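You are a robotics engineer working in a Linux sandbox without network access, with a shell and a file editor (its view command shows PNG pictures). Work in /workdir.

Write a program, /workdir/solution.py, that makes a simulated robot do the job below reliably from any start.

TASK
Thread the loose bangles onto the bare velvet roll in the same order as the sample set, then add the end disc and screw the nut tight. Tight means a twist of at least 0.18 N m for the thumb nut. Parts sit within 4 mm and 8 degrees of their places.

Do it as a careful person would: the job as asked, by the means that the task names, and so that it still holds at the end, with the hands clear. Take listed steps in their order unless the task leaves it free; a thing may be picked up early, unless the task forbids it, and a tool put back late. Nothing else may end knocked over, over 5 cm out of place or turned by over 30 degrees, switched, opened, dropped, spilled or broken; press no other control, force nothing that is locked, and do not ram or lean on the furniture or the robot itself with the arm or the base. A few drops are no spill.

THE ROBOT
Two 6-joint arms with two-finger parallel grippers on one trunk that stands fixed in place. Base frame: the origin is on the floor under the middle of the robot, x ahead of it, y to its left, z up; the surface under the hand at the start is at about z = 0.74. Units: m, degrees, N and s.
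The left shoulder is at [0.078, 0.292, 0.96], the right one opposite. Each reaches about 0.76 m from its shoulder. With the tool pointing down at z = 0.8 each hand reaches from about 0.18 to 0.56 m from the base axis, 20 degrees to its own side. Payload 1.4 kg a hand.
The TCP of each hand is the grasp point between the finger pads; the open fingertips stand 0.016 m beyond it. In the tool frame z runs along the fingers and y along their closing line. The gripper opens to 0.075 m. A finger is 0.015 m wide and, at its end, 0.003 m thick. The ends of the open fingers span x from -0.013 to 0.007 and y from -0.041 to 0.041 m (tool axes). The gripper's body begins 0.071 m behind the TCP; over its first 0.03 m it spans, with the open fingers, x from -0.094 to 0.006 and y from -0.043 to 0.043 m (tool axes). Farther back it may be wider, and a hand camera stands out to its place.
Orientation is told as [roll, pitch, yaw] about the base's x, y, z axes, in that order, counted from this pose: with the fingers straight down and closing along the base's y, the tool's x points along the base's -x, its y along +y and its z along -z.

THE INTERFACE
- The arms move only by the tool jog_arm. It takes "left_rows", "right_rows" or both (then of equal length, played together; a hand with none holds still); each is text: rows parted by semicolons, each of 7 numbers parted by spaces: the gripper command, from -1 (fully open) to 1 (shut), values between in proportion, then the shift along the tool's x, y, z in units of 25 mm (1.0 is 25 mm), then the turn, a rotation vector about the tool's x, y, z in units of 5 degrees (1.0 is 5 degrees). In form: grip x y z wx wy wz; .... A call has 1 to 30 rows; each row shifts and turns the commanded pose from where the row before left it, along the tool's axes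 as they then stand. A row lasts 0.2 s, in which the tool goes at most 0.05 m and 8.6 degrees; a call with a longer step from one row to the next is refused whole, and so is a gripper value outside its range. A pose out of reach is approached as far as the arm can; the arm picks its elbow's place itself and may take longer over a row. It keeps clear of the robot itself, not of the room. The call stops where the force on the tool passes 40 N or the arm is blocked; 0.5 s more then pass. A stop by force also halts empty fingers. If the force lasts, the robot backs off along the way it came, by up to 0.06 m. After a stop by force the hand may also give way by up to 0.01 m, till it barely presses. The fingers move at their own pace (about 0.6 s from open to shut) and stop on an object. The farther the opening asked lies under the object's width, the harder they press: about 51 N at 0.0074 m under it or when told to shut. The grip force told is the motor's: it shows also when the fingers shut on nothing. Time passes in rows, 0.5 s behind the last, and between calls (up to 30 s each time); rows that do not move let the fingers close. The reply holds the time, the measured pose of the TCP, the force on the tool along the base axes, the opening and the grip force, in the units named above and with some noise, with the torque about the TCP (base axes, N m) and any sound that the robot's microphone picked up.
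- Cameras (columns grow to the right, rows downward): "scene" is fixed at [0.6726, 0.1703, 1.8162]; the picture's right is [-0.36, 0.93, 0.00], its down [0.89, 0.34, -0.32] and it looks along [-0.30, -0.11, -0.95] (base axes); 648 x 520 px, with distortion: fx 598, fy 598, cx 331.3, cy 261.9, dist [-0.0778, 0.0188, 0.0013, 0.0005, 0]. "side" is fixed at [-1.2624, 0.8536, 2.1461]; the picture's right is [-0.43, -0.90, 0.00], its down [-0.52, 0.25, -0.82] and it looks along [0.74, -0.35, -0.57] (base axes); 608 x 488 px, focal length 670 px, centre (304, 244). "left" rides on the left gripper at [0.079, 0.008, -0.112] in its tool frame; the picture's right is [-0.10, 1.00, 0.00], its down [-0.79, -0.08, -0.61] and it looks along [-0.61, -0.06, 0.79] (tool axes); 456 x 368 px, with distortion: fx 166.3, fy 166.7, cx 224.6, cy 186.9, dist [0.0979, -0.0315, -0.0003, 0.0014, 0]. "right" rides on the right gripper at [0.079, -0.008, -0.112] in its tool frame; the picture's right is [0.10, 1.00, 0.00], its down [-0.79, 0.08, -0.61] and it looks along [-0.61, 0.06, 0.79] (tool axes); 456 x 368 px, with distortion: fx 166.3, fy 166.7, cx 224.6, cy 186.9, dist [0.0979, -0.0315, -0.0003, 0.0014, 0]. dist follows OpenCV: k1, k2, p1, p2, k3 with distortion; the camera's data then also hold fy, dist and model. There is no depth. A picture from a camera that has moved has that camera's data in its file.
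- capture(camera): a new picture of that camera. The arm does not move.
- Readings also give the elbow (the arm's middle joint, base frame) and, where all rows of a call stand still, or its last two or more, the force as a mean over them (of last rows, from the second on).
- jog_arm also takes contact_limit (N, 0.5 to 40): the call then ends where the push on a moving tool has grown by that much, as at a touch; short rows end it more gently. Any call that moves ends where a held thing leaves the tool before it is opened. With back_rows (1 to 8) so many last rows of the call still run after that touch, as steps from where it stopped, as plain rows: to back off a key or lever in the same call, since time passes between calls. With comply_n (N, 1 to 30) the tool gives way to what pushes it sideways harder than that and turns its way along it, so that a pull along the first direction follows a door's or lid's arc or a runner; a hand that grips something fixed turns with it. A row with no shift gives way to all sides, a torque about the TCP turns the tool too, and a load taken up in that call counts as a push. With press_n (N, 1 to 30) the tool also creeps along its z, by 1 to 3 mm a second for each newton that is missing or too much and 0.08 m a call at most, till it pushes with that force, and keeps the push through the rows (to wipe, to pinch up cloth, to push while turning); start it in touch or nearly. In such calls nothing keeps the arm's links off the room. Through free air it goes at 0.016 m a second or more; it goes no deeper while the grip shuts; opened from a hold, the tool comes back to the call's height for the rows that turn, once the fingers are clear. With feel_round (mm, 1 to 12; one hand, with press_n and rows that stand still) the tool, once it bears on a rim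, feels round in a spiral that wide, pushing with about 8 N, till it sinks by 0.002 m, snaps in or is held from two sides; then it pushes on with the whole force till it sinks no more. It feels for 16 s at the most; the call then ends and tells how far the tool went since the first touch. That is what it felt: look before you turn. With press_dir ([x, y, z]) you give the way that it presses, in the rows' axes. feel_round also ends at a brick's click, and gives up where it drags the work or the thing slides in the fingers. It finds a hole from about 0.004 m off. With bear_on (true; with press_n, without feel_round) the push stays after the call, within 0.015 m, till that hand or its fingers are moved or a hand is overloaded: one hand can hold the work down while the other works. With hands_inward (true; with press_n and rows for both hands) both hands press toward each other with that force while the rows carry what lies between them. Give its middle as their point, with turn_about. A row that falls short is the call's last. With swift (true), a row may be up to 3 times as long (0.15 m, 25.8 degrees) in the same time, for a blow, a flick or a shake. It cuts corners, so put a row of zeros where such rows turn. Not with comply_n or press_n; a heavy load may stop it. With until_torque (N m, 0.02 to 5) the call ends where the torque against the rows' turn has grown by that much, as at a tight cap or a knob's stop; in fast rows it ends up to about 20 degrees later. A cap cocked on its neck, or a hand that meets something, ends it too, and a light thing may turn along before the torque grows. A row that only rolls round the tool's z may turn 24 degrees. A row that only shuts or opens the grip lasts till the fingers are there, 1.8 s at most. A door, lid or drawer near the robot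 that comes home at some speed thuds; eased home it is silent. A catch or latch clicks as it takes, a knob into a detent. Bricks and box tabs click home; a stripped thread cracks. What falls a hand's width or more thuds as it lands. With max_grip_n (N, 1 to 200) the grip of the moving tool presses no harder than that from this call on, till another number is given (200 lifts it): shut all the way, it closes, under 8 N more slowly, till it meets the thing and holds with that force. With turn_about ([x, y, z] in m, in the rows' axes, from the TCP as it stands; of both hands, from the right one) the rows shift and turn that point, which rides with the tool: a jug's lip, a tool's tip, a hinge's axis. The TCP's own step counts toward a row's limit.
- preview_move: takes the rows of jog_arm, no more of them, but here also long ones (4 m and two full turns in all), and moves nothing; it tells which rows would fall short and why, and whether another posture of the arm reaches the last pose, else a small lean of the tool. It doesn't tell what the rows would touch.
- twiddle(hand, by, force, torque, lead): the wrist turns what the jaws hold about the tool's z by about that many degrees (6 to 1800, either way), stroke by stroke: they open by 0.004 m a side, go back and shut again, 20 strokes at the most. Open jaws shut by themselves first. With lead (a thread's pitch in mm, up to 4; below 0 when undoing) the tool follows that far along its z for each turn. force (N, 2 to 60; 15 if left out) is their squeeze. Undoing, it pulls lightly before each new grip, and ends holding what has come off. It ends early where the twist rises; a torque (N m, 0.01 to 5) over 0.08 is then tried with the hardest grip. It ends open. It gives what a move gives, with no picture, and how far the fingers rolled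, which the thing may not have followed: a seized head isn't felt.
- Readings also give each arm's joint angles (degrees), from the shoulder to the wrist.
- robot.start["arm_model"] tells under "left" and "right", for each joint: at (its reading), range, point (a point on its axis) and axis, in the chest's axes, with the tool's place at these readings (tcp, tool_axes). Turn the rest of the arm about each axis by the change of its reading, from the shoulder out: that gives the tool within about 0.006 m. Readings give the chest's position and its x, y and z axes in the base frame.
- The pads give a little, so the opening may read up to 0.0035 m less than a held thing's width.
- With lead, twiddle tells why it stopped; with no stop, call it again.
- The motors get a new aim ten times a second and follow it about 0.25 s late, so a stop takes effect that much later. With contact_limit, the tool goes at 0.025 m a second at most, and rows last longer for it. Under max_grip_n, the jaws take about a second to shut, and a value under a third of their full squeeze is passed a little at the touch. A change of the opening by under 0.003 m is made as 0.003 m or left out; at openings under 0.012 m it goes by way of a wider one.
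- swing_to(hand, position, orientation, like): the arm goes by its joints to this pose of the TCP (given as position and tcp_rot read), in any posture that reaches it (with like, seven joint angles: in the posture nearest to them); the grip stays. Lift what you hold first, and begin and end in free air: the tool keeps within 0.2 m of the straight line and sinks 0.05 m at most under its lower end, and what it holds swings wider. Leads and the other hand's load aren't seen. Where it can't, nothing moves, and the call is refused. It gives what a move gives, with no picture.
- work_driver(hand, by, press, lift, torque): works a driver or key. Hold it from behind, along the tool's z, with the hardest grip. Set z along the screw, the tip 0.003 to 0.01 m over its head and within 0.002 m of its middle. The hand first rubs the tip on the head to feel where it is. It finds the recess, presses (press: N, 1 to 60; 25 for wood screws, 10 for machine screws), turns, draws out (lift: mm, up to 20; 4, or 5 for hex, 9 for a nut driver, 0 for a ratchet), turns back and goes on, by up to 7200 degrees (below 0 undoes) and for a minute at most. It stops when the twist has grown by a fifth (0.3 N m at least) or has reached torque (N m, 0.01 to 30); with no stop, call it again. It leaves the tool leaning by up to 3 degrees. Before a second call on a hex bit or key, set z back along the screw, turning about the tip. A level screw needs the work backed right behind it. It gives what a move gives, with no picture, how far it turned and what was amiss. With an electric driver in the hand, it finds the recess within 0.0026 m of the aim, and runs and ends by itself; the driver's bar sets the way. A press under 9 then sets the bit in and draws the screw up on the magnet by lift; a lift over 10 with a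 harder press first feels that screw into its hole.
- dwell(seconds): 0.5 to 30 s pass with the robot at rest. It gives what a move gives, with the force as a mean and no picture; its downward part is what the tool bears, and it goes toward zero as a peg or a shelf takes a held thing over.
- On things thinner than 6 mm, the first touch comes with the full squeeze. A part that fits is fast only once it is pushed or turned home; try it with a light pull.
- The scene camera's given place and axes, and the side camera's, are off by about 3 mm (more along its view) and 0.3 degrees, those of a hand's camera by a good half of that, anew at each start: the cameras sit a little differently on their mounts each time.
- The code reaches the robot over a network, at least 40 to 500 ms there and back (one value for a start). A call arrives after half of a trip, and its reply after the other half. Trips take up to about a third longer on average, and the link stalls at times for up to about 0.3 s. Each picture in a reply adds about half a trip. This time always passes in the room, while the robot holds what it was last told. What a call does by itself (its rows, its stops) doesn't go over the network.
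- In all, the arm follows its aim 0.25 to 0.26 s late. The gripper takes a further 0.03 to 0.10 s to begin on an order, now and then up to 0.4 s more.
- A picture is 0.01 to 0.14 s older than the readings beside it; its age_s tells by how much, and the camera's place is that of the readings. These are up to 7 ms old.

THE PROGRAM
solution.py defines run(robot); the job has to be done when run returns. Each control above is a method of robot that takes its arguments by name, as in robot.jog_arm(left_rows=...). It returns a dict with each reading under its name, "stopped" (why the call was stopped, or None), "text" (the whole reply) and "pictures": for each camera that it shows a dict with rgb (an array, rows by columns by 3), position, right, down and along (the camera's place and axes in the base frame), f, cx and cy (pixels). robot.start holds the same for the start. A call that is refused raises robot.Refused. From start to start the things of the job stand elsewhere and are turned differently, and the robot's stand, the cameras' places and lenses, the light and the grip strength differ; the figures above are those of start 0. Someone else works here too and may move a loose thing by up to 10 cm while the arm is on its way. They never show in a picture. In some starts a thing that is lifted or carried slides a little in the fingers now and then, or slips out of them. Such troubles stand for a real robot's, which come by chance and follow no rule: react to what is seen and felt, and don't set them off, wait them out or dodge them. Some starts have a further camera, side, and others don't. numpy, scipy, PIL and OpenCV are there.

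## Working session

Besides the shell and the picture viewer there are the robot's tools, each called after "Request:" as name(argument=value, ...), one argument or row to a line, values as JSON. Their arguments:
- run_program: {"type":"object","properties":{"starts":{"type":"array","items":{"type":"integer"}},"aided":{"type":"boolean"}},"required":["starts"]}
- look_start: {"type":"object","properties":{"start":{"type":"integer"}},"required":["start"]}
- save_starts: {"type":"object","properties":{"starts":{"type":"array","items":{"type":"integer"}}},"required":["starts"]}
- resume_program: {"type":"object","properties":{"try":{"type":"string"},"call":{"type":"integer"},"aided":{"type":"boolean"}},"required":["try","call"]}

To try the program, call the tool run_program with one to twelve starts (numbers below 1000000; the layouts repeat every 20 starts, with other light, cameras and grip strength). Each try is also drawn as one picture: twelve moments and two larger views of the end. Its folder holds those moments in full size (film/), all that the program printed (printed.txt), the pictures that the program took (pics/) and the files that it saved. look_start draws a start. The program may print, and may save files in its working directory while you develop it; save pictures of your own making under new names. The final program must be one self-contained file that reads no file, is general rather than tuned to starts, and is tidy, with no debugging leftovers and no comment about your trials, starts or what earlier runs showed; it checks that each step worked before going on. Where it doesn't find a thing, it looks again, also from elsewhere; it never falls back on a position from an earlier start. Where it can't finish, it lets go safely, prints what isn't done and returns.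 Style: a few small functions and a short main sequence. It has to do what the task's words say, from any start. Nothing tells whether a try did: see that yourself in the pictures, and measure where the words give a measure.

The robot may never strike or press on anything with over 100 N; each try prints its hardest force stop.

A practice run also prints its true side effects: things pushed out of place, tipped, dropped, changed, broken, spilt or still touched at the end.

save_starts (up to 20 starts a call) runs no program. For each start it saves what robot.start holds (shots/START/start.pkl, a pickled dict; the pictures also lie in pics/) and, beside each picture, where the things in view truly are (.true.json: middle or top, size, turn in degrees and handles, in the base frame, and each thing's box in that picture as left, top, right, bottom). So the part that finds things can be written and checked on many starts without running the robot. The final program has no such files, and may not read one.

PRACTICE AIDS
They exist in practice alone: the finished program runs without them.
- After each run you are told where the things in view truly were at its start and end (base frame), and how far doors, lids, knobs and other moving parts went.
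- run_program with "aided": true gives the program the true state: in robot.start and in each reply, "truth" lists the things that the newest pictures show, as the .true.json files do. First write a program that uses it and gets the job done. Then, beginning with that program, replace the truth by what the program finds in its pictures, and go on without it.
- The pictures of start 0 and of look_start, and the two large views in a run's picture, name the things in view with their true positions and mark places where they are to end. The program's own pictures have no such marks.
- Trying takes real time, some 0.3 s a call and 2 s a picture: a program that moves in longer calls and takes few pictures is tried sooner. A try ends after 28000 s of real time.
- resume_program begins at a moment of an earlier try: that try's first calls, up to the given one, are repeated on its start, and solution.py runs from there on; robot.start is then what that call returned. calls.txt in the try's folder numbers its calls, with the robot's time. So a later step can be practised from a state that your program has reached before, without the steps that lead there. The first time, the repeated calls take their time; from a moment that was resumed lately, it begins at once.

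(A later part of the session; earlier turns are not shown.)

```bash
cd /workdir; ls; wc src/*.py; cat src/10_geometry.py src/20_shapes.py
```

```text
__pycache__
dev
pics
runs
shots
solution.py
src
src_ctx5
src_ctx7
src_ctx8
start0
view
   95   502  4085 src/10_geometry.py
  108   792  5678 src/20_shapes.py
  299  2233 16584 src/30_vision.py
  109   720  5638 src/40_world.py
  312  2334 17295 src/50_arm.py
  627  3481 27777 src/60_job.py
 1550 10062 77057 total
import contextlib
import copy
import functools
import itertools
from collections import Counter, namedtuple

import cv2
import numpy as np
from scipy import ndimage
from scipy.spatial.transform import Rotation

X, Y, UP = np.eye(3)


# ---------------------------------------------------------------- geometry

def unit(v):
    return v / (np.linalg.norm(v, axis=-1, keepdims=True) + 1e-12)


def turn(axis, degrees=1.0):
    """Rotation matrices about an axis; any number of angles or axes at once."""
    vector = np.asarray(axis) * np.radians(degrees)[..., None]
    return Rotation.from_rotvec(vector.reshape(-1, 3)).as_matrix().reshape(*vector.shape, 3)


def apply(R, v):
    return (R @ np.asarray(v)[..., None])[..., 0]


def tool_axes(yaw, lean, roll=0.0):
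    """Tool orientation: fingers down, leaning forward by `lean`, facing `yaw`."""
    return turn(UP, yaw) @ turn(-Y, lean) @ turn(X, roll) @ np.diag([-1.0, 1.0, -1.0])


def heading(v):
    return np.degrees(np.arctan2(v[..., 1], v[..., 0]))


def apart(a, b):
    """Level distance between places."""
    return np.linalg.norm((a - b)[..., :2], axis=-1)


def angle(a, b):
    return np.degrees(np.arccos(np.clip(a @ b, -1, 1)))


class Chain:
    """Closed-form kinematics of one arm, with its lengths and limits taken from the arm model."""

    def __init__(self, model, chest):
        real = np.any(model["axis"], axis=1)
        point, axis = np.array(model["point"])[real] + chest, unit(np.array(model["axis"])[real])
        tcp, R = np.array(model["tcp"]) + chest, Rotation.from_matrix(np.transpose(model["tool_axes"])).as_matrix()
        wrist = point[5] + axis[5] * ((point[4] - point[5]) @ axis[5])
        self.wrist = R.T @ (wrist - tcp)
        self.shoulder = np.array([*point[0, :2], point[1, 2]])
        self.out, self.upper, self.fore, self.neck = np.linalg.norm(
            [point[1] - self.shoulder, point[2] - point[1], point[3] - point[2], wrist - point[3]], axis=1)
        sense = np.sign([axis[0, 2], 1, 1, 1, axis[4] @ np.cross(axis[1], UP), axis[5] @ R[:, 2]])
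        room = (np.array(model["range"])[real].T - np.array(model["at"])[real]) * sense
        self.low, self.high = np.sort(room, axis=0) + self.angles(tcp, R)
        self.low[2] = max(self.low[2], 15.0)  # keep the elbow from stretching fully

    def joints(self, q):
        """Where the elbow, the forearm's end and the wrist are."""
        swing, lift, bend, nod = np.moveaxis(q[..., :4], -1, 0)
        elbow = self.out * X + self.upper * apply(turn(Y, lift), X)
        end = elbow + self.fore * apply(turn(Y, lift + bend), X)
        wrist = end - self.neck * apply(turn(Y, lift + bend + nod), UP)
        return self.shoulder + apply(turn(UP, swing), np.array([elbow, end, wrist]))

    def pose(self, q):
        R = tool_axes(q[..., 0], -q[..., 1:4].sum(-1), q[..., 4]) @ turn(UP, q[..., 5])
        return self.joints(q)[2] - apply(R, self.wrist), R

    def angles(self, p, R):
        """Joint angles for a pose of the tool; NaN where it is out of reach."""
        wrist = p + apply(R, self.wrist) - self.shoulder
        swing = heading(wrist)
        R = turn(UP, -swing) @ R
        side, lean = np.arcsin(R[..., 1, 2]), np.arctan2(R[..., 0, 2], -R[..., 2, 2])
        across = np.cos(lean)[..., None] * R[..., 0, :] + np.sin(lean)[..., None] * R[..., 2, :]
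        r = np.hypot(wrist[..., 0], wrist[..., 1]) - self.out - self.neck * np.sin(lean)
        z = wrist[..., 2] + self.neck * np.cos(lean)
        with np.errstate(invalid="ignore"):
            bend = np.arccos((r * r + z * z - self.upper ** 2 - self.fore ** 2) / (2 * self.upper * self.fore))
        lift = -np.arctan2(z, r) - np.arctan2(self.fore * np.sin(bend), self.upper + self.fore * np.cos(bend))
        roll = np.arctan2(across[..., 1], -across[..., 0])
        return np.degrees(np.stack([np.radians(swing), lift, bend, -lift - bend - lean, side, roll], -1))

    def margin(self, q):
        """Degrees left to the nearest joint limit."""
        return np.nan_to_num(np.minimum(q - self.low, self.high - q).min(-1), nan=-99.0)


# ---------------------------------------------------------------- shapes of the parts

BOARD = 0.751  # height of the board that the work stands on
PLATFORM = np.array([0.16, 0.44, 0.852])  # upper front corner of the robot's platform
BASE_TOP, ROLL_TOP, STUD_TOP = 0.016, 0.161, 0.180  # above the roll's foot
NUT_SET, NUT_HOME = 0.189, 0.182  # the nut's middle when just set on the stud, and when screwed down
HEIGHT = dict(gold=0.010, pearl=0.010, green=0.010, blue=0.012, teal=0.012, ruby=0.024, disc=0.010, nut=0.020)
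BANGLES = list(HEIGHT)[:6]


@functools.cache
def circle(count):
    return apply(turn(UP, (np.arange(count) + 0.5) * 360 / count), X)


def frame(axis):
    x = unit(np.cross(Y, axis))
    return np.column_stack([x, np.cross(axis, x), axis])


class Shape:
    """A turned solid, given by the corners (radius, height; mm) of its section, counter-clockwise."""

    def __init__(self, *corners):
        self.corner = np.array(corners) / 1000
        self.edge = np.roll(self.corner, -1, axis=0) - self.corner
        self.normal = unit(self.edge[:, ::-1] * [1, -1])
        self.section = np.zeros((2400, 600), np.uint8)  # 0.1 mm cells, from 30 mm below the origin
        cv2.fillPoly(self.section, [np.int32((self.corner + [0, 0.03]) * 1e4)], 1)
        self.section = cv2.erode(self.section, np.ones((7, 7)))
        self.squeeze = np.eye(3)

    def squeezed(self, way, share):
        """This solid narrowed to a share of its width along a direction in the room."""
        shape = copy.copy(self)
        shape.squeeze = np.eye(3) + (share - 1) * np.outer(way, way)
        return shape

    def hides(self, points, eye):
        """Which points have this solid between them and the eye, all in the solid's frame."""
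        way, (wide, high) = unit(eye - points), self.corner.max(0)
        level = np.hypot(way[:, 0], way[:, 1]) + 1e-6
        nearest = -(points * way)[:, :2].sum(1) / level ** 2
        enter = np.maximum(nearest - wide / level, 0.001)
        leave = np.minimum(nearest + wide / level, (high - points[:, 2]) / np.maximum(way[:, 2], 1e-6))
        ray = points[:, None] + np.linspace(enter, np.maximum(enter, leave), 40, axis=1)[..., None] * way[:, None]
        r, z = np.int32(np.hypot(ray[..., 0], ray[..., 1]) * 1e4), np.int32((ray[..., 2] + 0.03) * 1e4)
        return self.section[z.clip(0, 2399), r.clip(0, 599)].any(1)

    def facing(self, around, eye):
        """For each face and direction round the axis: does it face the eye?"""
        return self.normal[:, :1] * (around @ eye) + self.normal[:, 1:] * eye[2] > (self.normal * self.corner).sum(1)[:, None]

    def outline(self, eye):
        """Points, tangents (with the solid on their left) and weights of the edges seen from the eye."""
        parts = []
        for i, ((r, z), (dr, dz), (nr, nz)) in enumerate(zip(self.corner, self.edge, self.normal)):
            if r > 0:
                around = circle(int(16 + 900 * r))
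                before, after = 1 * self.facing(around, eye)[[i - 1, i]]
                crease = 0.4 * (self.normal[i - 1] @ self.normal[i] < 0.7)
                parts.append((around * r + z * UP, np.cross(UP, around) * (2 * after - 1)[:, None],
                              np.array([0, 1, crease])[before + after]))
            graze = (nr * r + nz * (z - eye[2])) / (nr * np.hypot(*eye[:2]) + 1e-12)
            if r + dr > 0 and abs(graze) < 1:
                count = int(1 + abs(dz) / (0.0015 + 0.1 * r))
                t = ((np.arange(count) + 0.5) / count)[:, None]
                for side in (1, -1):
                    way = turn(UP, heading(eye) + side * np.degrees(np.arccos(graze))) @ X
                    parts.append((way * (r + dr * t) + UP * (z + dz * t), side * (way * dr + UP * dz) + 0 * t, np.ones(count)))
        points, tangents, weights = (np.concatenate(part) for part in zip(*parts))
        seen = (weights > 0) & ~self.hides(points, eye)
        return points[seen], unit(tangents[seen]), weights[seen]

    def surface(self, eye):
        """Points on the faces seen from the eye."""
        around, middle = circle(32), self.corner + self.edge / 2
        points = middle[:, :1, None] * around + middle[:, 1:, None] * UP
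        sight = unit(eye - points)
        square = self.normal[:, :1] * (sight * around).sum(-1) + self.normal[:, 1:] * sight[..., 2]
        points = points[(square * np.linalg.norm(self.edge, axis=1)[:, None] > 0.002) & (middle[:, :1] > 0)]
        return points[~self.hides(points, eye)]


def tube(inner, outer, height):
    return Shape((inner, -height / 2), (outer, -height / 2), (outer, height / 2), (inner, height / 2))


NUT = [(13.5, -9.65), (13.5, 2.9), (12.1, 4.8), (8.7, 7.7), (0, 9.65)]
SHAPES = dict(gold=tube(26.9, 30.6, 8.5), pearl=tube(26.9, 30.5, 8), green=tube(26.8, 30.1, 8.6), blue=tube(27, 30.5, 10.5),
              teal=tube(27, 30.5, 10.5), ruby=tube(26.5, 29.8, 22), disc=tube(4.5, 28.7, 8.5), nut=Shape((0, -9.65), *NUT))


@functools.cache
def stand(*parts):
    """A roll on its base with these parts on it."""
    top = 16 + 1000 * sum(HEIGHT[kind] for kind in parts if kind in BANGLES)
    corners = [(0, 0), (55, 0), (54.7, 16)] + [(30.4, 16), (30.4, top)] * (top > 16) + [(25.8, top)]
    corners += [(25.8, 150)] * (top < 149) + [(17, 161)] + [(29, 162.5), (29, 171)] * ("disc" in parts)
    if "nut" in parts:
        return Shape(*corners, *((r, z + 1000 * NUT_HOME) for r, z in NUT))
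    return Shape(*corners, (3.6, corners[-1][1]), (3.6, 179), (0, 179))


FINGER_SHAPE = Shape((0, -2), (9, -2), (24, 60), (0, 60))  # wraps a finger, from its tip up
FULL = ("gold",) * 13 + ("disc", "nut")  # any finished set has this outline
```

```bash
cd /workdir; cat src/30_vision.py src/40_world.py
```

```text
# ---------------------------------------------------------------- seeing

def camera_pose(picture):
    axes = np.column_stack([picture["right"], picture["down"], picture["along"]])
    return np.array(picture["position"], float), Rotation.from_matrix(axes).as_matrix()


class View:
    """A hand camera's picture together with where the camera and the tool really were."""

    def __init__(self, picture, arm):
        eye, axes = camera_pose(picture)
        R = axes @ arm.mount[1].T
        self.q = arm.chain.angles(eye - R @ arm.mount[0], R)
        (self.eye, self.axes), self.tool, self.gap = arm.camera(self.q), arm.true(self.q), picture["gap"]
        self.rgb = picture["rgb"].astype(np.float32) + 12
        self.focal = np.array([picture["f"], picture.get("fy", picture["f"])])
        self.middle, self.lens = np.array([picture["cx"], picture["cy"]]), picture.get("dist", np.zeros(5))
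        self.arm, self.screens = arm, arm.world.screens()  # (shape, centre, axis) of solids that may stand in the way

    def pixel(self, points):
        local = (points - self.eye) @ self.axes
        x, y = np.moveaxis(local[..., :2] / np.maximum(local[..., 2:], 1e-3), -1, 0)
        k1, k2, p1, p2, k3 = self.lens
        r2 = np.minimum(x * x + y * y, 3.2)
        grow = 1 + r2 * (k1 + r2 * (k2 + r2 * k3))
        bent = [x * grow + 2 * p1 * x * y + p2 * (r2 + 2 * x * x), y * grow + p1 * (r2 + 2 * y * y) + 2 * p2 * x * y]
        return np.stack(bent, -1) * self.focal + self.middle

    def read(self, pixels):
        grid = pixels.reshape(-1, pixels.shape[-2], 2).astype(np.float32)
        values = cv2.remap(self.rgb, grid, None, cv2.INTER_CUBIC, borderMode=cv2.BORDER_REPLICATE)
        return np.maximum(values, 8).reshape(*pixels.shape[:-1], 3)

    def colours(self, points):
        """Logarithms of red, green and blue at points in the room."""
        return np.log(self.read(self.pixel(points)))

    def framed(self, points):
        """Which points lie inside the picture and not behind the gripper or the platform."""
        pixels = self.pixel(points)
        inside = ((pixels > 2) & (pixels < np.array(self.rgb.shape[1::-1]) - 3)).all(-1)
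        eye, ray = (self.eye - self.tool[0]) @ self.tool[1], (points - self.eye) @ self.tool[1]
        with np.errstate(all="ignore"):
            _, y, z = np.moveaxis(eye + ray * (0.007 - eye[0]) / ray[..., :1], -1, 0)
        beside = abs(y) - self.gap / 2
        finger = (z < 0.022) & (beside > -0.002 - 0.3 * (0.016 - z).clip(0)) & (beside < 0.006 + 0.5 * (0.016 - z))
        finger &= abs(eye[1] + ray[..., 1]) > self.gap / 2 + 0.003
        over = points + (self.eye - points) * ((PLATFORM[2] - points[..., 2:]) / (self.eye[2] - points[..., 2:])).clip(0, 1)
        return inside & (abs(over[..., :2]) > PLATFORM[:2] + 0.004).any(-1) & ~((ray[..., 0] < 0) & (finger | (z < -0.04)))

    def shows(self, points):
        seen = self.framed(points)
        for shape, centre, axis in self.screens:
            seen &= ~shape.hides((points - centre) @ frame(axis), (self.eye - centre) @ frame(axis))
        return seen


def edges(view, shape, centre, axis):
    """A shape's edges that the picture can show, counted from its centre, and their share of all its edges."""
    R = shape.squeeze @ frame(axis)
    points, tangents, weights = shape.outline(np.linalg.solve(R, view.eye - centre))
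    seen = view.shows(centre + points @ R.T)
    return points[seen] @ R.T, tangents[seen] @ R.T, weights[seen], weights[seen].sum() / weights.sum()


def tints(view, shape, centre, axis):
    """Colours found on a shape's faces, darkest first."""
    R = shape.squeeze @ frame(axis)
    points = centre + shape.surface(np.linalg.solve(R, view.eye - centre)) @ R.T
    seen = view.shows(points)
    colours = view.colours(points[seen] if seen.any() else centre[None])
    return colours[np.argsort(colours.sum(1))]


def edge_strength(view, points, tangents, weights, reach, own):
    """Contrast across edges, for every half pixel up to `reach` beside them.

    Given the thing's `own` colour, its contours count only where they lead from the background to that colour.
    """
    pixels = view.pixel(points)
    along = unit(view.pixel(points + 1e-4 * tangents) - pixels)
    across, offsets = along[:, ::-1] * [1, -1], np.arange(-reach - 0.5, reach + 0.6, 0.5)
    line = pixels[:, None] + offsets[:, None] * across[:, None]
    profile = sum(view.read(line + shift * along[:, None]) for shift in (-1, 0, 1)) / 3
    level = profile.mean(1, keepdims=True) / 2 + profile.mean((1, 2), keepdims=True) / 2
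    change = (profile[:, 2:] - profile[:, :-2]) / level
    strength = np.linalg.norm(change, axis=-1)
    if own is not None:
        strength *= ((change * (np.exp(own) - profile[:, :2].mean(1, keepdims=True))).sum(-1) > 0) | (weights < 1)[:, None]
    return pixels, across, offsets[1:-1], strength


def fit(view, shape, centre, axis=UP, slack=0.02, sway=10.0, rise=None, widths=(2, 1.5, 1, 0.7), plain=True):
    """Slide a shape onto its edges in the picture; returns centre, axis and how well they show (0 to 1).

    `slack` and `rise` (m) and `sway` (degrees) tell how far off the first guess may be; `plain` things have one colour.
    """
    trust = np.diag(np.array([slack, slack, rise or slack, np.radians(sway), np.radians(sway)]) ** -2.0)
    start, R0, moved = centre, frame(axis), np.zeros(5)
    for width in widths:
        local, tangents, weights, share = edges(view, shape, centre, axis)
        if share < 0.2:
            return centre, axis, 0.0
        R, own = np.eye(3), np.median(tints(view, shape, centre, axis), axis=0) if plain else None
        for _ in range(3):
            points = centre + local @ R.T
            pixels, across, offsets, strength = edge_strength(view, points, tangents @ R.T, weights, np.ceil(3 * width), own)
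            vote = (strength + 0.01) ** 3 * np.exp(-(offsets / width) ** 2 / 2)
            off = vote @ offsets / vote.sum(1)
            weight = weights * np.minimum(4 * strength[:, abs(offsets) <= width].max(1), 1) / (1 + (off / width) ** 2)
            ways = [X, Y, UP, np.cross(R0[:, 0], points - centre), np.cross(R0[:, 1], points - centre)]
            J = np.column_stack([((view.pixel(points + 1e-4 * way) - pixels) * across).sum(1) * 1e4 for way in ways])
            moved += np.linalg.solve(J.T * weight @ J + trust, J.T * weight @ off - trust @ moved)
            centre, tip = start + moved[:3], turn(R0[:, :2] @ np.degrees(moved[3:]))
            R, axis = turn(np.cross(axis, tip @ R0[:, 2]), 180 / np.pi) @ R, tip @ R0[:, 2]
    _, _, offsets, strength = edge_strength(view, centre + local @ R.T, tangents @ R.T, weights, 2.5, own)
    sharp = (strength[:, abs(offsets) < 0.6].max(1) - 0.02).clip(0) / (strength.max(1) + 0.02)
    return centre, axis, (sharp ** 2) @ weights / weights.sum() * min(1, 0.3 + share)


def round_things(view, height, on, off, cell=0.003):
    """Places on a level plane where a circle of radius `on` differs all round from the radii `off`."""
    grid = np.stack(np.meshgrid(np.arange(0.1, 0.78, cell), np.arange(-0.66, 0.66, cell), [height], indexing="ij"), -1)[:, :, 0]
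    top = cv2.GaussianBlur(view.colours(grid), (0, 0), 0.6)
    seen = view.framed(grid) & (unit(view.eye - grid)[..., 2] > 0.5)

    def shifted(by):
        return cv2.warpAffine(top, np.array([[1, 0, -by[1] / cell], [0, 1, -by[0] / cell]]), top.shape[1::-1])

    contrast = []
    for way in circle(16):
        here = shifted(way * on)
        steps = np.array([here - shifted(way * r) for r in off])
        contrast.append(steps.min(0).clip(0) + steps.max(0).clip(None, 0))
    contrast = np.array(contrast)
    score = np.sort((contrast * unit(contrast.mean(0))).sum(-1), axis=0)[3:9].mean(0)
    score *= ndimage.uniform_filter(seen * 1.0, int(2 * on / cell) + 3) > 0.85
    peaks = (score == ndimage.maximum_filter(score, 11)) & (score > 0.04)
    return grid[peaks][np.argsort(-score[peaks])]


Sight = namedtuple("Sight", "kind centre axis quality")
HUES = dict(blue=108, teal=173, green=228, gold=281)  # directions from grey, by (red, blue) against green
PATTERNS = dict(green=(0.028, (0.016, 0.041)), ruby=(0.028, (0.05,)), disc=(0.019, (0.041,)), nut=(0.006, (0.024,)))


def hue(colour):
    return colour[..., [0, 2]] - colour[..., 1:2] - [0.09, -0.16]


def is_velvet(colour):
    red, blue = np.moveaxis(hue(colour), -1, 0)
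    return (red > 0.05) & (blue > 0.15 - 0.2 * red) & (blue < 0.5)


def named(view, kind, centre, axis):
    """What a thing with the outline of `kind` is, by its colour; None if it is none of the parts."""
    colours = tints(view, SHAPES[kind], centre, axis)
    dark, light = np.median(colours[:len(colours) // 2 + 1], axis=0), colours[len(colours) * 3 // 4]
    ground = np.median(view.colours(centre + circle(16) * (0.025 if kind == "nut" else 0.045)), axis=0)
    shade = hue(dark) - hue(ground) * min(0.7, np.exp((dark - ground).mean())) * (kind in BANGLES)  # blur mixes the ground in
    strength, nearest = max((shade @ (turn(UP, way) @ X)[:2], name) for name, way in HUES.items())
    if kind == "nut":
        return kind if strength > 0.25 and nearest == "gold" else None
    inside = np.median(view.colours(centre + circle(12) @ frame(axis).T * 0.01), axis=0)
    solid = np.linalg.norm(inside - light) < 0.5 * np.linalg.norm(inside - ground)
    brown = min(hue(light)[0], hue(dark)[0]) > 0.04 and -0.3 < hue(light)[1] < 0.12 and (light - ground).mean() < -0.1
    if solid and brown:
        return "disc"
    faint = max(0.15, 0.055 / np.linalg.norm(view.eye - centre)) + 0.1 * (nearest == "blue")
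    if strength > faint and (dark - ground).mean() < -0.2:
        return nearest
    return "ruby" if (dark - ground).mean() < -0.5 else "pearl" if (light - ground).mean() > -0.1 else None


def recognise(view, kind, centre, axis=UP):
    """Fit a part from about here; if its colour tells of another kind, fit that one."""
    for _ in range(2):
        centre, axis, quality = fit(view, SHAPES[kind], centre, axis, sway=1 if kind == "nut" else 12)
        likely = quality and abs(centre[2] - BOARD) < 0.05 and axis[2] > 0.8 and unit(view.eye - centre) @ axis > 0.35
        name = named(view, kind, centre, axis) if likely else None
        if name in (kind, None):
            break
        kind = name
    return Sight(kind, centre, axis, quality * (name == kind))


def recognise_tilted(view, kind, centre):
    """The best fit of a part that may lie flat or aslant."""
    axes = [UP] + list(unit(UP + 0.3 * circle(5))) * (kind != "nut")
    return max((recognise(view, kind, centre, axis) for axis in axes), key=lambda sight: sight.quality)


def loose_parts(view, patterns=tuple(PATTERNS), known=()):
    """All parts that show well in a picture."""
    sights = list(known)
    for kind in patterns:
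        for guess in round_things(view, BOARD + HEIGHT[kind] / 2 - 0.002, *PATTERNS[kind])[:12]:
            if view.shows(guess + circle(8) * 0.02).mean() > 0.6 and all(apart(guess, s.centre) > 0.04 or s.quality < 0.7 for s in sights):
                sights.append((recognise_tilted if kind == "ruby" else recognise)(view, kind, guess))
    found = []
    for sight in sorted(sights, key=lambda s: -s.quality):
        if sight.quality > 0.52 and all(apart(sight.centre, s.centre) > 0.035 for s in found):
            found.append(sight)
    return found


def velvet_share(view, roll, low, high):
    """How much of a stand's front shows bare velvet between two heights; what is hidden counts half."""
    heights = np.arange(low, high, 0.001)[:, None, None]
    ways = apply(turn(UP, heading(view.eye - roll.centre) + np.linspace(-40, 40, 17)), X)
    points = (roll.centre + heights * roll.axis + np.interp(heights, [0.15, ROLL_TOP], [0.0258, 0.017]) * ways).reshape(-1, 3)
    return np.where(view.shows(points), is_velvet(view.colours(points)), 0.5).mean()


def fit_stand(view, kind, foot, parts=(), sway=4):
    """Fit the roll (carrying `parts`) or the sample set from about here."""
    shape = stand(*(parts if kind == "roll" else FULL))
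    return Sight(kind, *fit(view, shape, foot, sway=sway, widths=(3, 2, 1.5, 1, 0.7), plain=False))


def recognise_stand(view, kind, foot):
    """Fit a stand that is not on the map yet; only the roll shows velvet."""
    sight = fit_stand(view, kind, foot)
    velvet = velvet_share(view, sight, 0.07, 0.15)
    return sight._replace(quality=sight.quality * (velvet > 0.6 if kind == "roll" else velvet < 0.35))


def stand_guesses(view):
    """Where a round base shows, or a nut or stud on top of a stand."""
    bases, tops = round_things(view, BOARD + 0.012, 0.046, (0.066,)), round_things(view, BOARD + 0.168, 0.02, (0.04,))
    return np.vstack([bases[:4], tops[:3]]) * [1, 1, 0] + BOARD * UP


def rests(kind):
    """The ways in which a part may rest on the roll's top: tilt, height, and the offset toward which it leans."""
    ways = dict(disc=[(0, 0.167, 0)], nut=[(0, NUT_HOME, 0), (0, NUT_SET, 0), (26, 0.187, 0.009)]).get(kind) or [
        (tilt, height + HEIGHT[kind] * 0.4, off) for tilt, height, off in ((17, 0.142, 0.001), (32, 0.143, 0.004), (43, 0.146, 0.009))]
    return [(tilt, height, off, way) for tilt, height, off in ways for way in circle(12 if tilt else 1)]


def on_top(looks, kind):
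    """The part on the roll's top, as it best fits all these looks at the roll; a bangle counts only if it hangs aslant."""
    sights = []
    for tilt, height, off, way in rests(kind):
        qualities = []
        for view, roll in looks:
            view.screens = [(stand(), roll.centre, roll.axis)] * (kind in BANGLES)
            guess = roll.centre + height * roll.axis + off * way, turn(np.cross(roll.axis, way), tilt) @ roll.axis
            centre, axis, quality = fit(view, SHAPES[kind], *guess, slack=0.002 if tilt else 0.001, sway=6 if kind in BANGLES else 2,
                                        rise=0.002 if tilt else 0.004, widths=(2, 1.2, 0.7))
            if kind in BANGLES:
                quality *= (angle(axis, roll.axis) > 9) * (1 - is_velvet(tints(view, SHAPES[kind], centre, axis)).mean())
            qualities.append(quality)
        sights.append(Sight(kind, centre, axis, np.mean(qualities)))
    return max(sights, key=lambda sight: sight.quality)


BANDS = dict(gold=(0.17, -0.63, -0.22), teal=(-0.7, 0.07, -0.5), pearl=(-0.07, 0.02, 0.25), blue=(-0.28, 0.72, -0.5),
             green=(-0.6, -0.59, -0.48), ruby=(0.21, -0.11, -0.17), velvet=(0.31, 0.19, -0.2), base=(0.13, -0.05, -0.07))


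def band_costs(view, sight):
    """For each millimetre up a stand's front, how far its hue and lightness are from each kind's; summed from the bottom."""
    foot, axis = sight.centre, sight.axis
    ways = apply(turn(UP, heading(view.eye - foot) + np.linspace(-40, 40, 31)), X)
    colours = view.colours(foot + np.arange(0.0105, 0.159, 0.001)[:, None, None] * axis + 0.03 * ways).mean(1)
    wood = view.colours(foot + BASE_TOP * axis + 0.041 * ways).mean()
    rows = np.column_stack([hue(colours), 0.6 * (colours.mean(1) - wood)])
    return {kind: np.append(0, np.linalg.norm(rows - band, axis=1).clip(0, 0.7).cumsum()) for kind, band in BANDS.items()}


def read_stack(view, sight):
    """The bangles on a stand, bottom first: the run of known heights that best explains its bands of colour."""
    cost = band_costs(view, sight)
    best, top = {row: (cost["base"][row], ()) for row in range(14)}, len(cost["base"]) - 1
    for row in range(top):
        for kind in BANGLES if row in best else ():
            for end in round(HEIGHT[kind] * 1000) + row + np.arange(-1, 3):
                if end <= top:
                    option = best[row][0] + cost[kind][end] - cost[kind][row] + 0.5, best[row][1] + (kind,)
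                    best[end] = min(best.get(end, option), option)
    return min((value + cost["velvet"][-1] - cost["velvet"][row], kinds) for row, (value, kinds) in best.items())[1]


def stack_gain(view, roll, stack, kind):
    """How much better one more bangle on the stack explains the roll's bands of colour; below zero if it is not there."""
    cost = band_costs(view, roll)

    def misfit(kinds):
        ends = np.cumsum([0] + [round(HEIGHT[name] * 1000) for name in kinds] + [200])[:, None] + np.arange(8, 19)
        ends = ends.clip(0, len(cost["base"]) - 1)
        spans = zip([*kinds, "velvet"], ends, ends[1:])
        return (cost["base"][ends[0]] + sum(cost[name][end] - cost[name][start] for name, start, end in spans)).min()

    return (misfit(stack) - misfit(stack + (kind,))) / (HEIGHT[kind] * 1000)


# ---------------------------------------------------------------- map and self-calibration

# How far an arm's readings may be off: six joint offsets, two sags, the mount, the camera's place and turn.
DOUBT = np.array([0.5, 1, 1, 3.5, 2, 3.5, 0.5, 0.4] + [0.01] * 3 + [0.002] * 3 + [0.2] * 3)
PLAY = np.array([0.06, 0.06, 0.06, 0.1, 0.1, 0.1])  # degrees of backlash


class Thing:
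    """A part or a stand on the map; its place is kept in the world's filter."""

    def __init__(self, world, sight):
        self.world, self.slot = world, len(world.state) + np.arange(3)
        self.votes, self.checked = Counter({sight.kind: 0}), False
        self.blocked = []  # closing lines along which the fingers did not get down beside it
        world.state, world.cover = np.append(world.state, sight.centre), np.pad(world.cover, (0, 3))
        self.put(sight.centre)

    @property
    def kind(self):
        return self.votes.most_common(1)[0][0]

    @property
    def place(self):
        return self.world.state[self.slot]

    @property
    def axis(self):
        return unit(self.tilts) if angle(unit(self.tilts), UP) > 5 else UP

    def put(self, place):
        """Forget where it was: it lies about here, on the board or the table, or hangs on the roll."""
        loose = self.kind in HEIGHT
        cover = self.world.cover
        cover[self.slot] = cover[:, self.slot] = 0
        cover[self.slot, self.slot] = np.square([0.05, 0.05, 0.007 if loose else 0.0005])
        low = BOARD + (HEIGHT[self.kind] / 2 - 0.002 if loose else 0)
        self.world.state[self.slot] = [*place[:2], place[2] if loose and place[2] > BOARD + 0.1 else low]
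        self.tilts = 1e-6 * UP  # weighted sum of the axes seen

    def loosen(self, by):
        """Let the next pictures count for more than the earlier ones."""
        self.world.cover[self.slot, self.slot] += by ** 2
        self.tilts = unit(self.tilts) * 0.1


class World:
    """One Kalman filter for both arms' errors and the places of all things seen."""

    def __init__(self):
        self.state, self.cover = np.zeros(2 * len(DOUBT)), np.diag(np.tile(DOUBT, 2) ** 2)
        self.things, self.stands, self.vacated = [], {}, []
        self.stack, self.parts = (), ()  # the parts on the roll, and all that belong there
        self.caught = None  # a part that hangs aslant on the roll
        self.shifts = itertools.cycle([0, 1, -1])  # each tour of the table looks from other places

    def screens(self):
        return [(stand(*(self.stack if kind == "roll" else FULL)), thing.place, UP) for kind, thing in self.stands.items()]

    def match(self, sights, reach):
        """Pair sights with the things on the map; what is not on it yet is added."""
        pairs = {}
        for sight in sights:
            def distance(thing):
                return apart(thing.place, sight.centre) * (1 if thing.kind == sight.kind else reach / 0.035)

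            thing = min(self.things, key=distance, default=None)
            if thing is None or distance(thing) > reach:
                thing = Thing(self, sight)
                self.things.append(thing)
            pairs.setdefault(thing, sight)
        return pairs

    def take_in(self, view, pairs):
        """Learn from what one picture shows; the nearer a thing, the more its kind and tilt count."""
        points = []
        for thing, sight in pairs.items():
            weight = (sight.quality * 0.3 / np.linalg.norm(sight.centre - view.eye)) ** 3
            thing.votes[sight.kind] += weight
            for height in [0.0, ROLL_TOP] if sight.kind == "roll" else [0.0]:
                points.append((thing, height, view.axes.T @ (sight.centre + height * sight.axis - view.eye)))
            if sight.kind == thing.kind:
                thing.tilts = thing.tilts + weight * sight.axis
        if points:
            self.update(view.arm, view.q, points)

    def update(self, arm, q, sights):
        """Take in points seen from joint angles `q`: (thing, height above its place, point in the camera's frame)."""
        state = self.state
        self.cover[arm.slot[:6], arm.slot[:6]] += 0.02 ** 2  # the offsets change a little with the posture
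        for _ in range(3):
            trials = state[arm.slot] + np.vstack([0 * DOUBT, np.diag(DOUBT * 1e-3)])
            eyes, axes = arm.camera(q, trials)
            H, miss = np.zeros((len(sights), 3, len(state))), np.zeros((len(sights), 3))
            noise = np.zeros((len(sights), 3, len(sights), 3))
            for i, (thing, height, point) in enumerate(sights):
                expected = apply(axes.transpose(0, 2, 1), state[thing.slot] + height * UP - eyes)
                H[i][:, arm.slot] = (expected[1:] - expected[0]).T / (DOUBT * 1e-3)
                H[i][:, thing.slot], miss[i] = axes[0].T, point - expected[0]
                far, depth = np.linalg.norm(point), dict(nut=0.04, pearl=0.025, ruby=0.02, sample=0.03).get(thing.kind, 0.01)
                own = (0.0003 ** 2 + (0.002 * far) ** 2) * np.eye(3) + depth ** 2 * (1 + (far / 0.25) ** 2) * np.outer(point, point)
                noise[i, :, i] = own * max(1, miss[i] @ np.linalg.solve(own, miss[i]) / 9 if state is not self.state else 1)
            H, noise = H.reshape(-1, len(state)), noise.reshape(miss.size, -1)
            play = H[:, arm.slot[:6]] * PLAY
            gain = np.linalg.solve(H @ self.cover @ H.T + noise + play @ play.T, H @ self.cover).T
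            state = self.state + gain @ (miss.ravel() + H @ (state - self.state))
        self.state, self.cover = state, self.cover - gain @ H @ self.cover
        self.cover = (self.cover + self.cover.T) / 2
```

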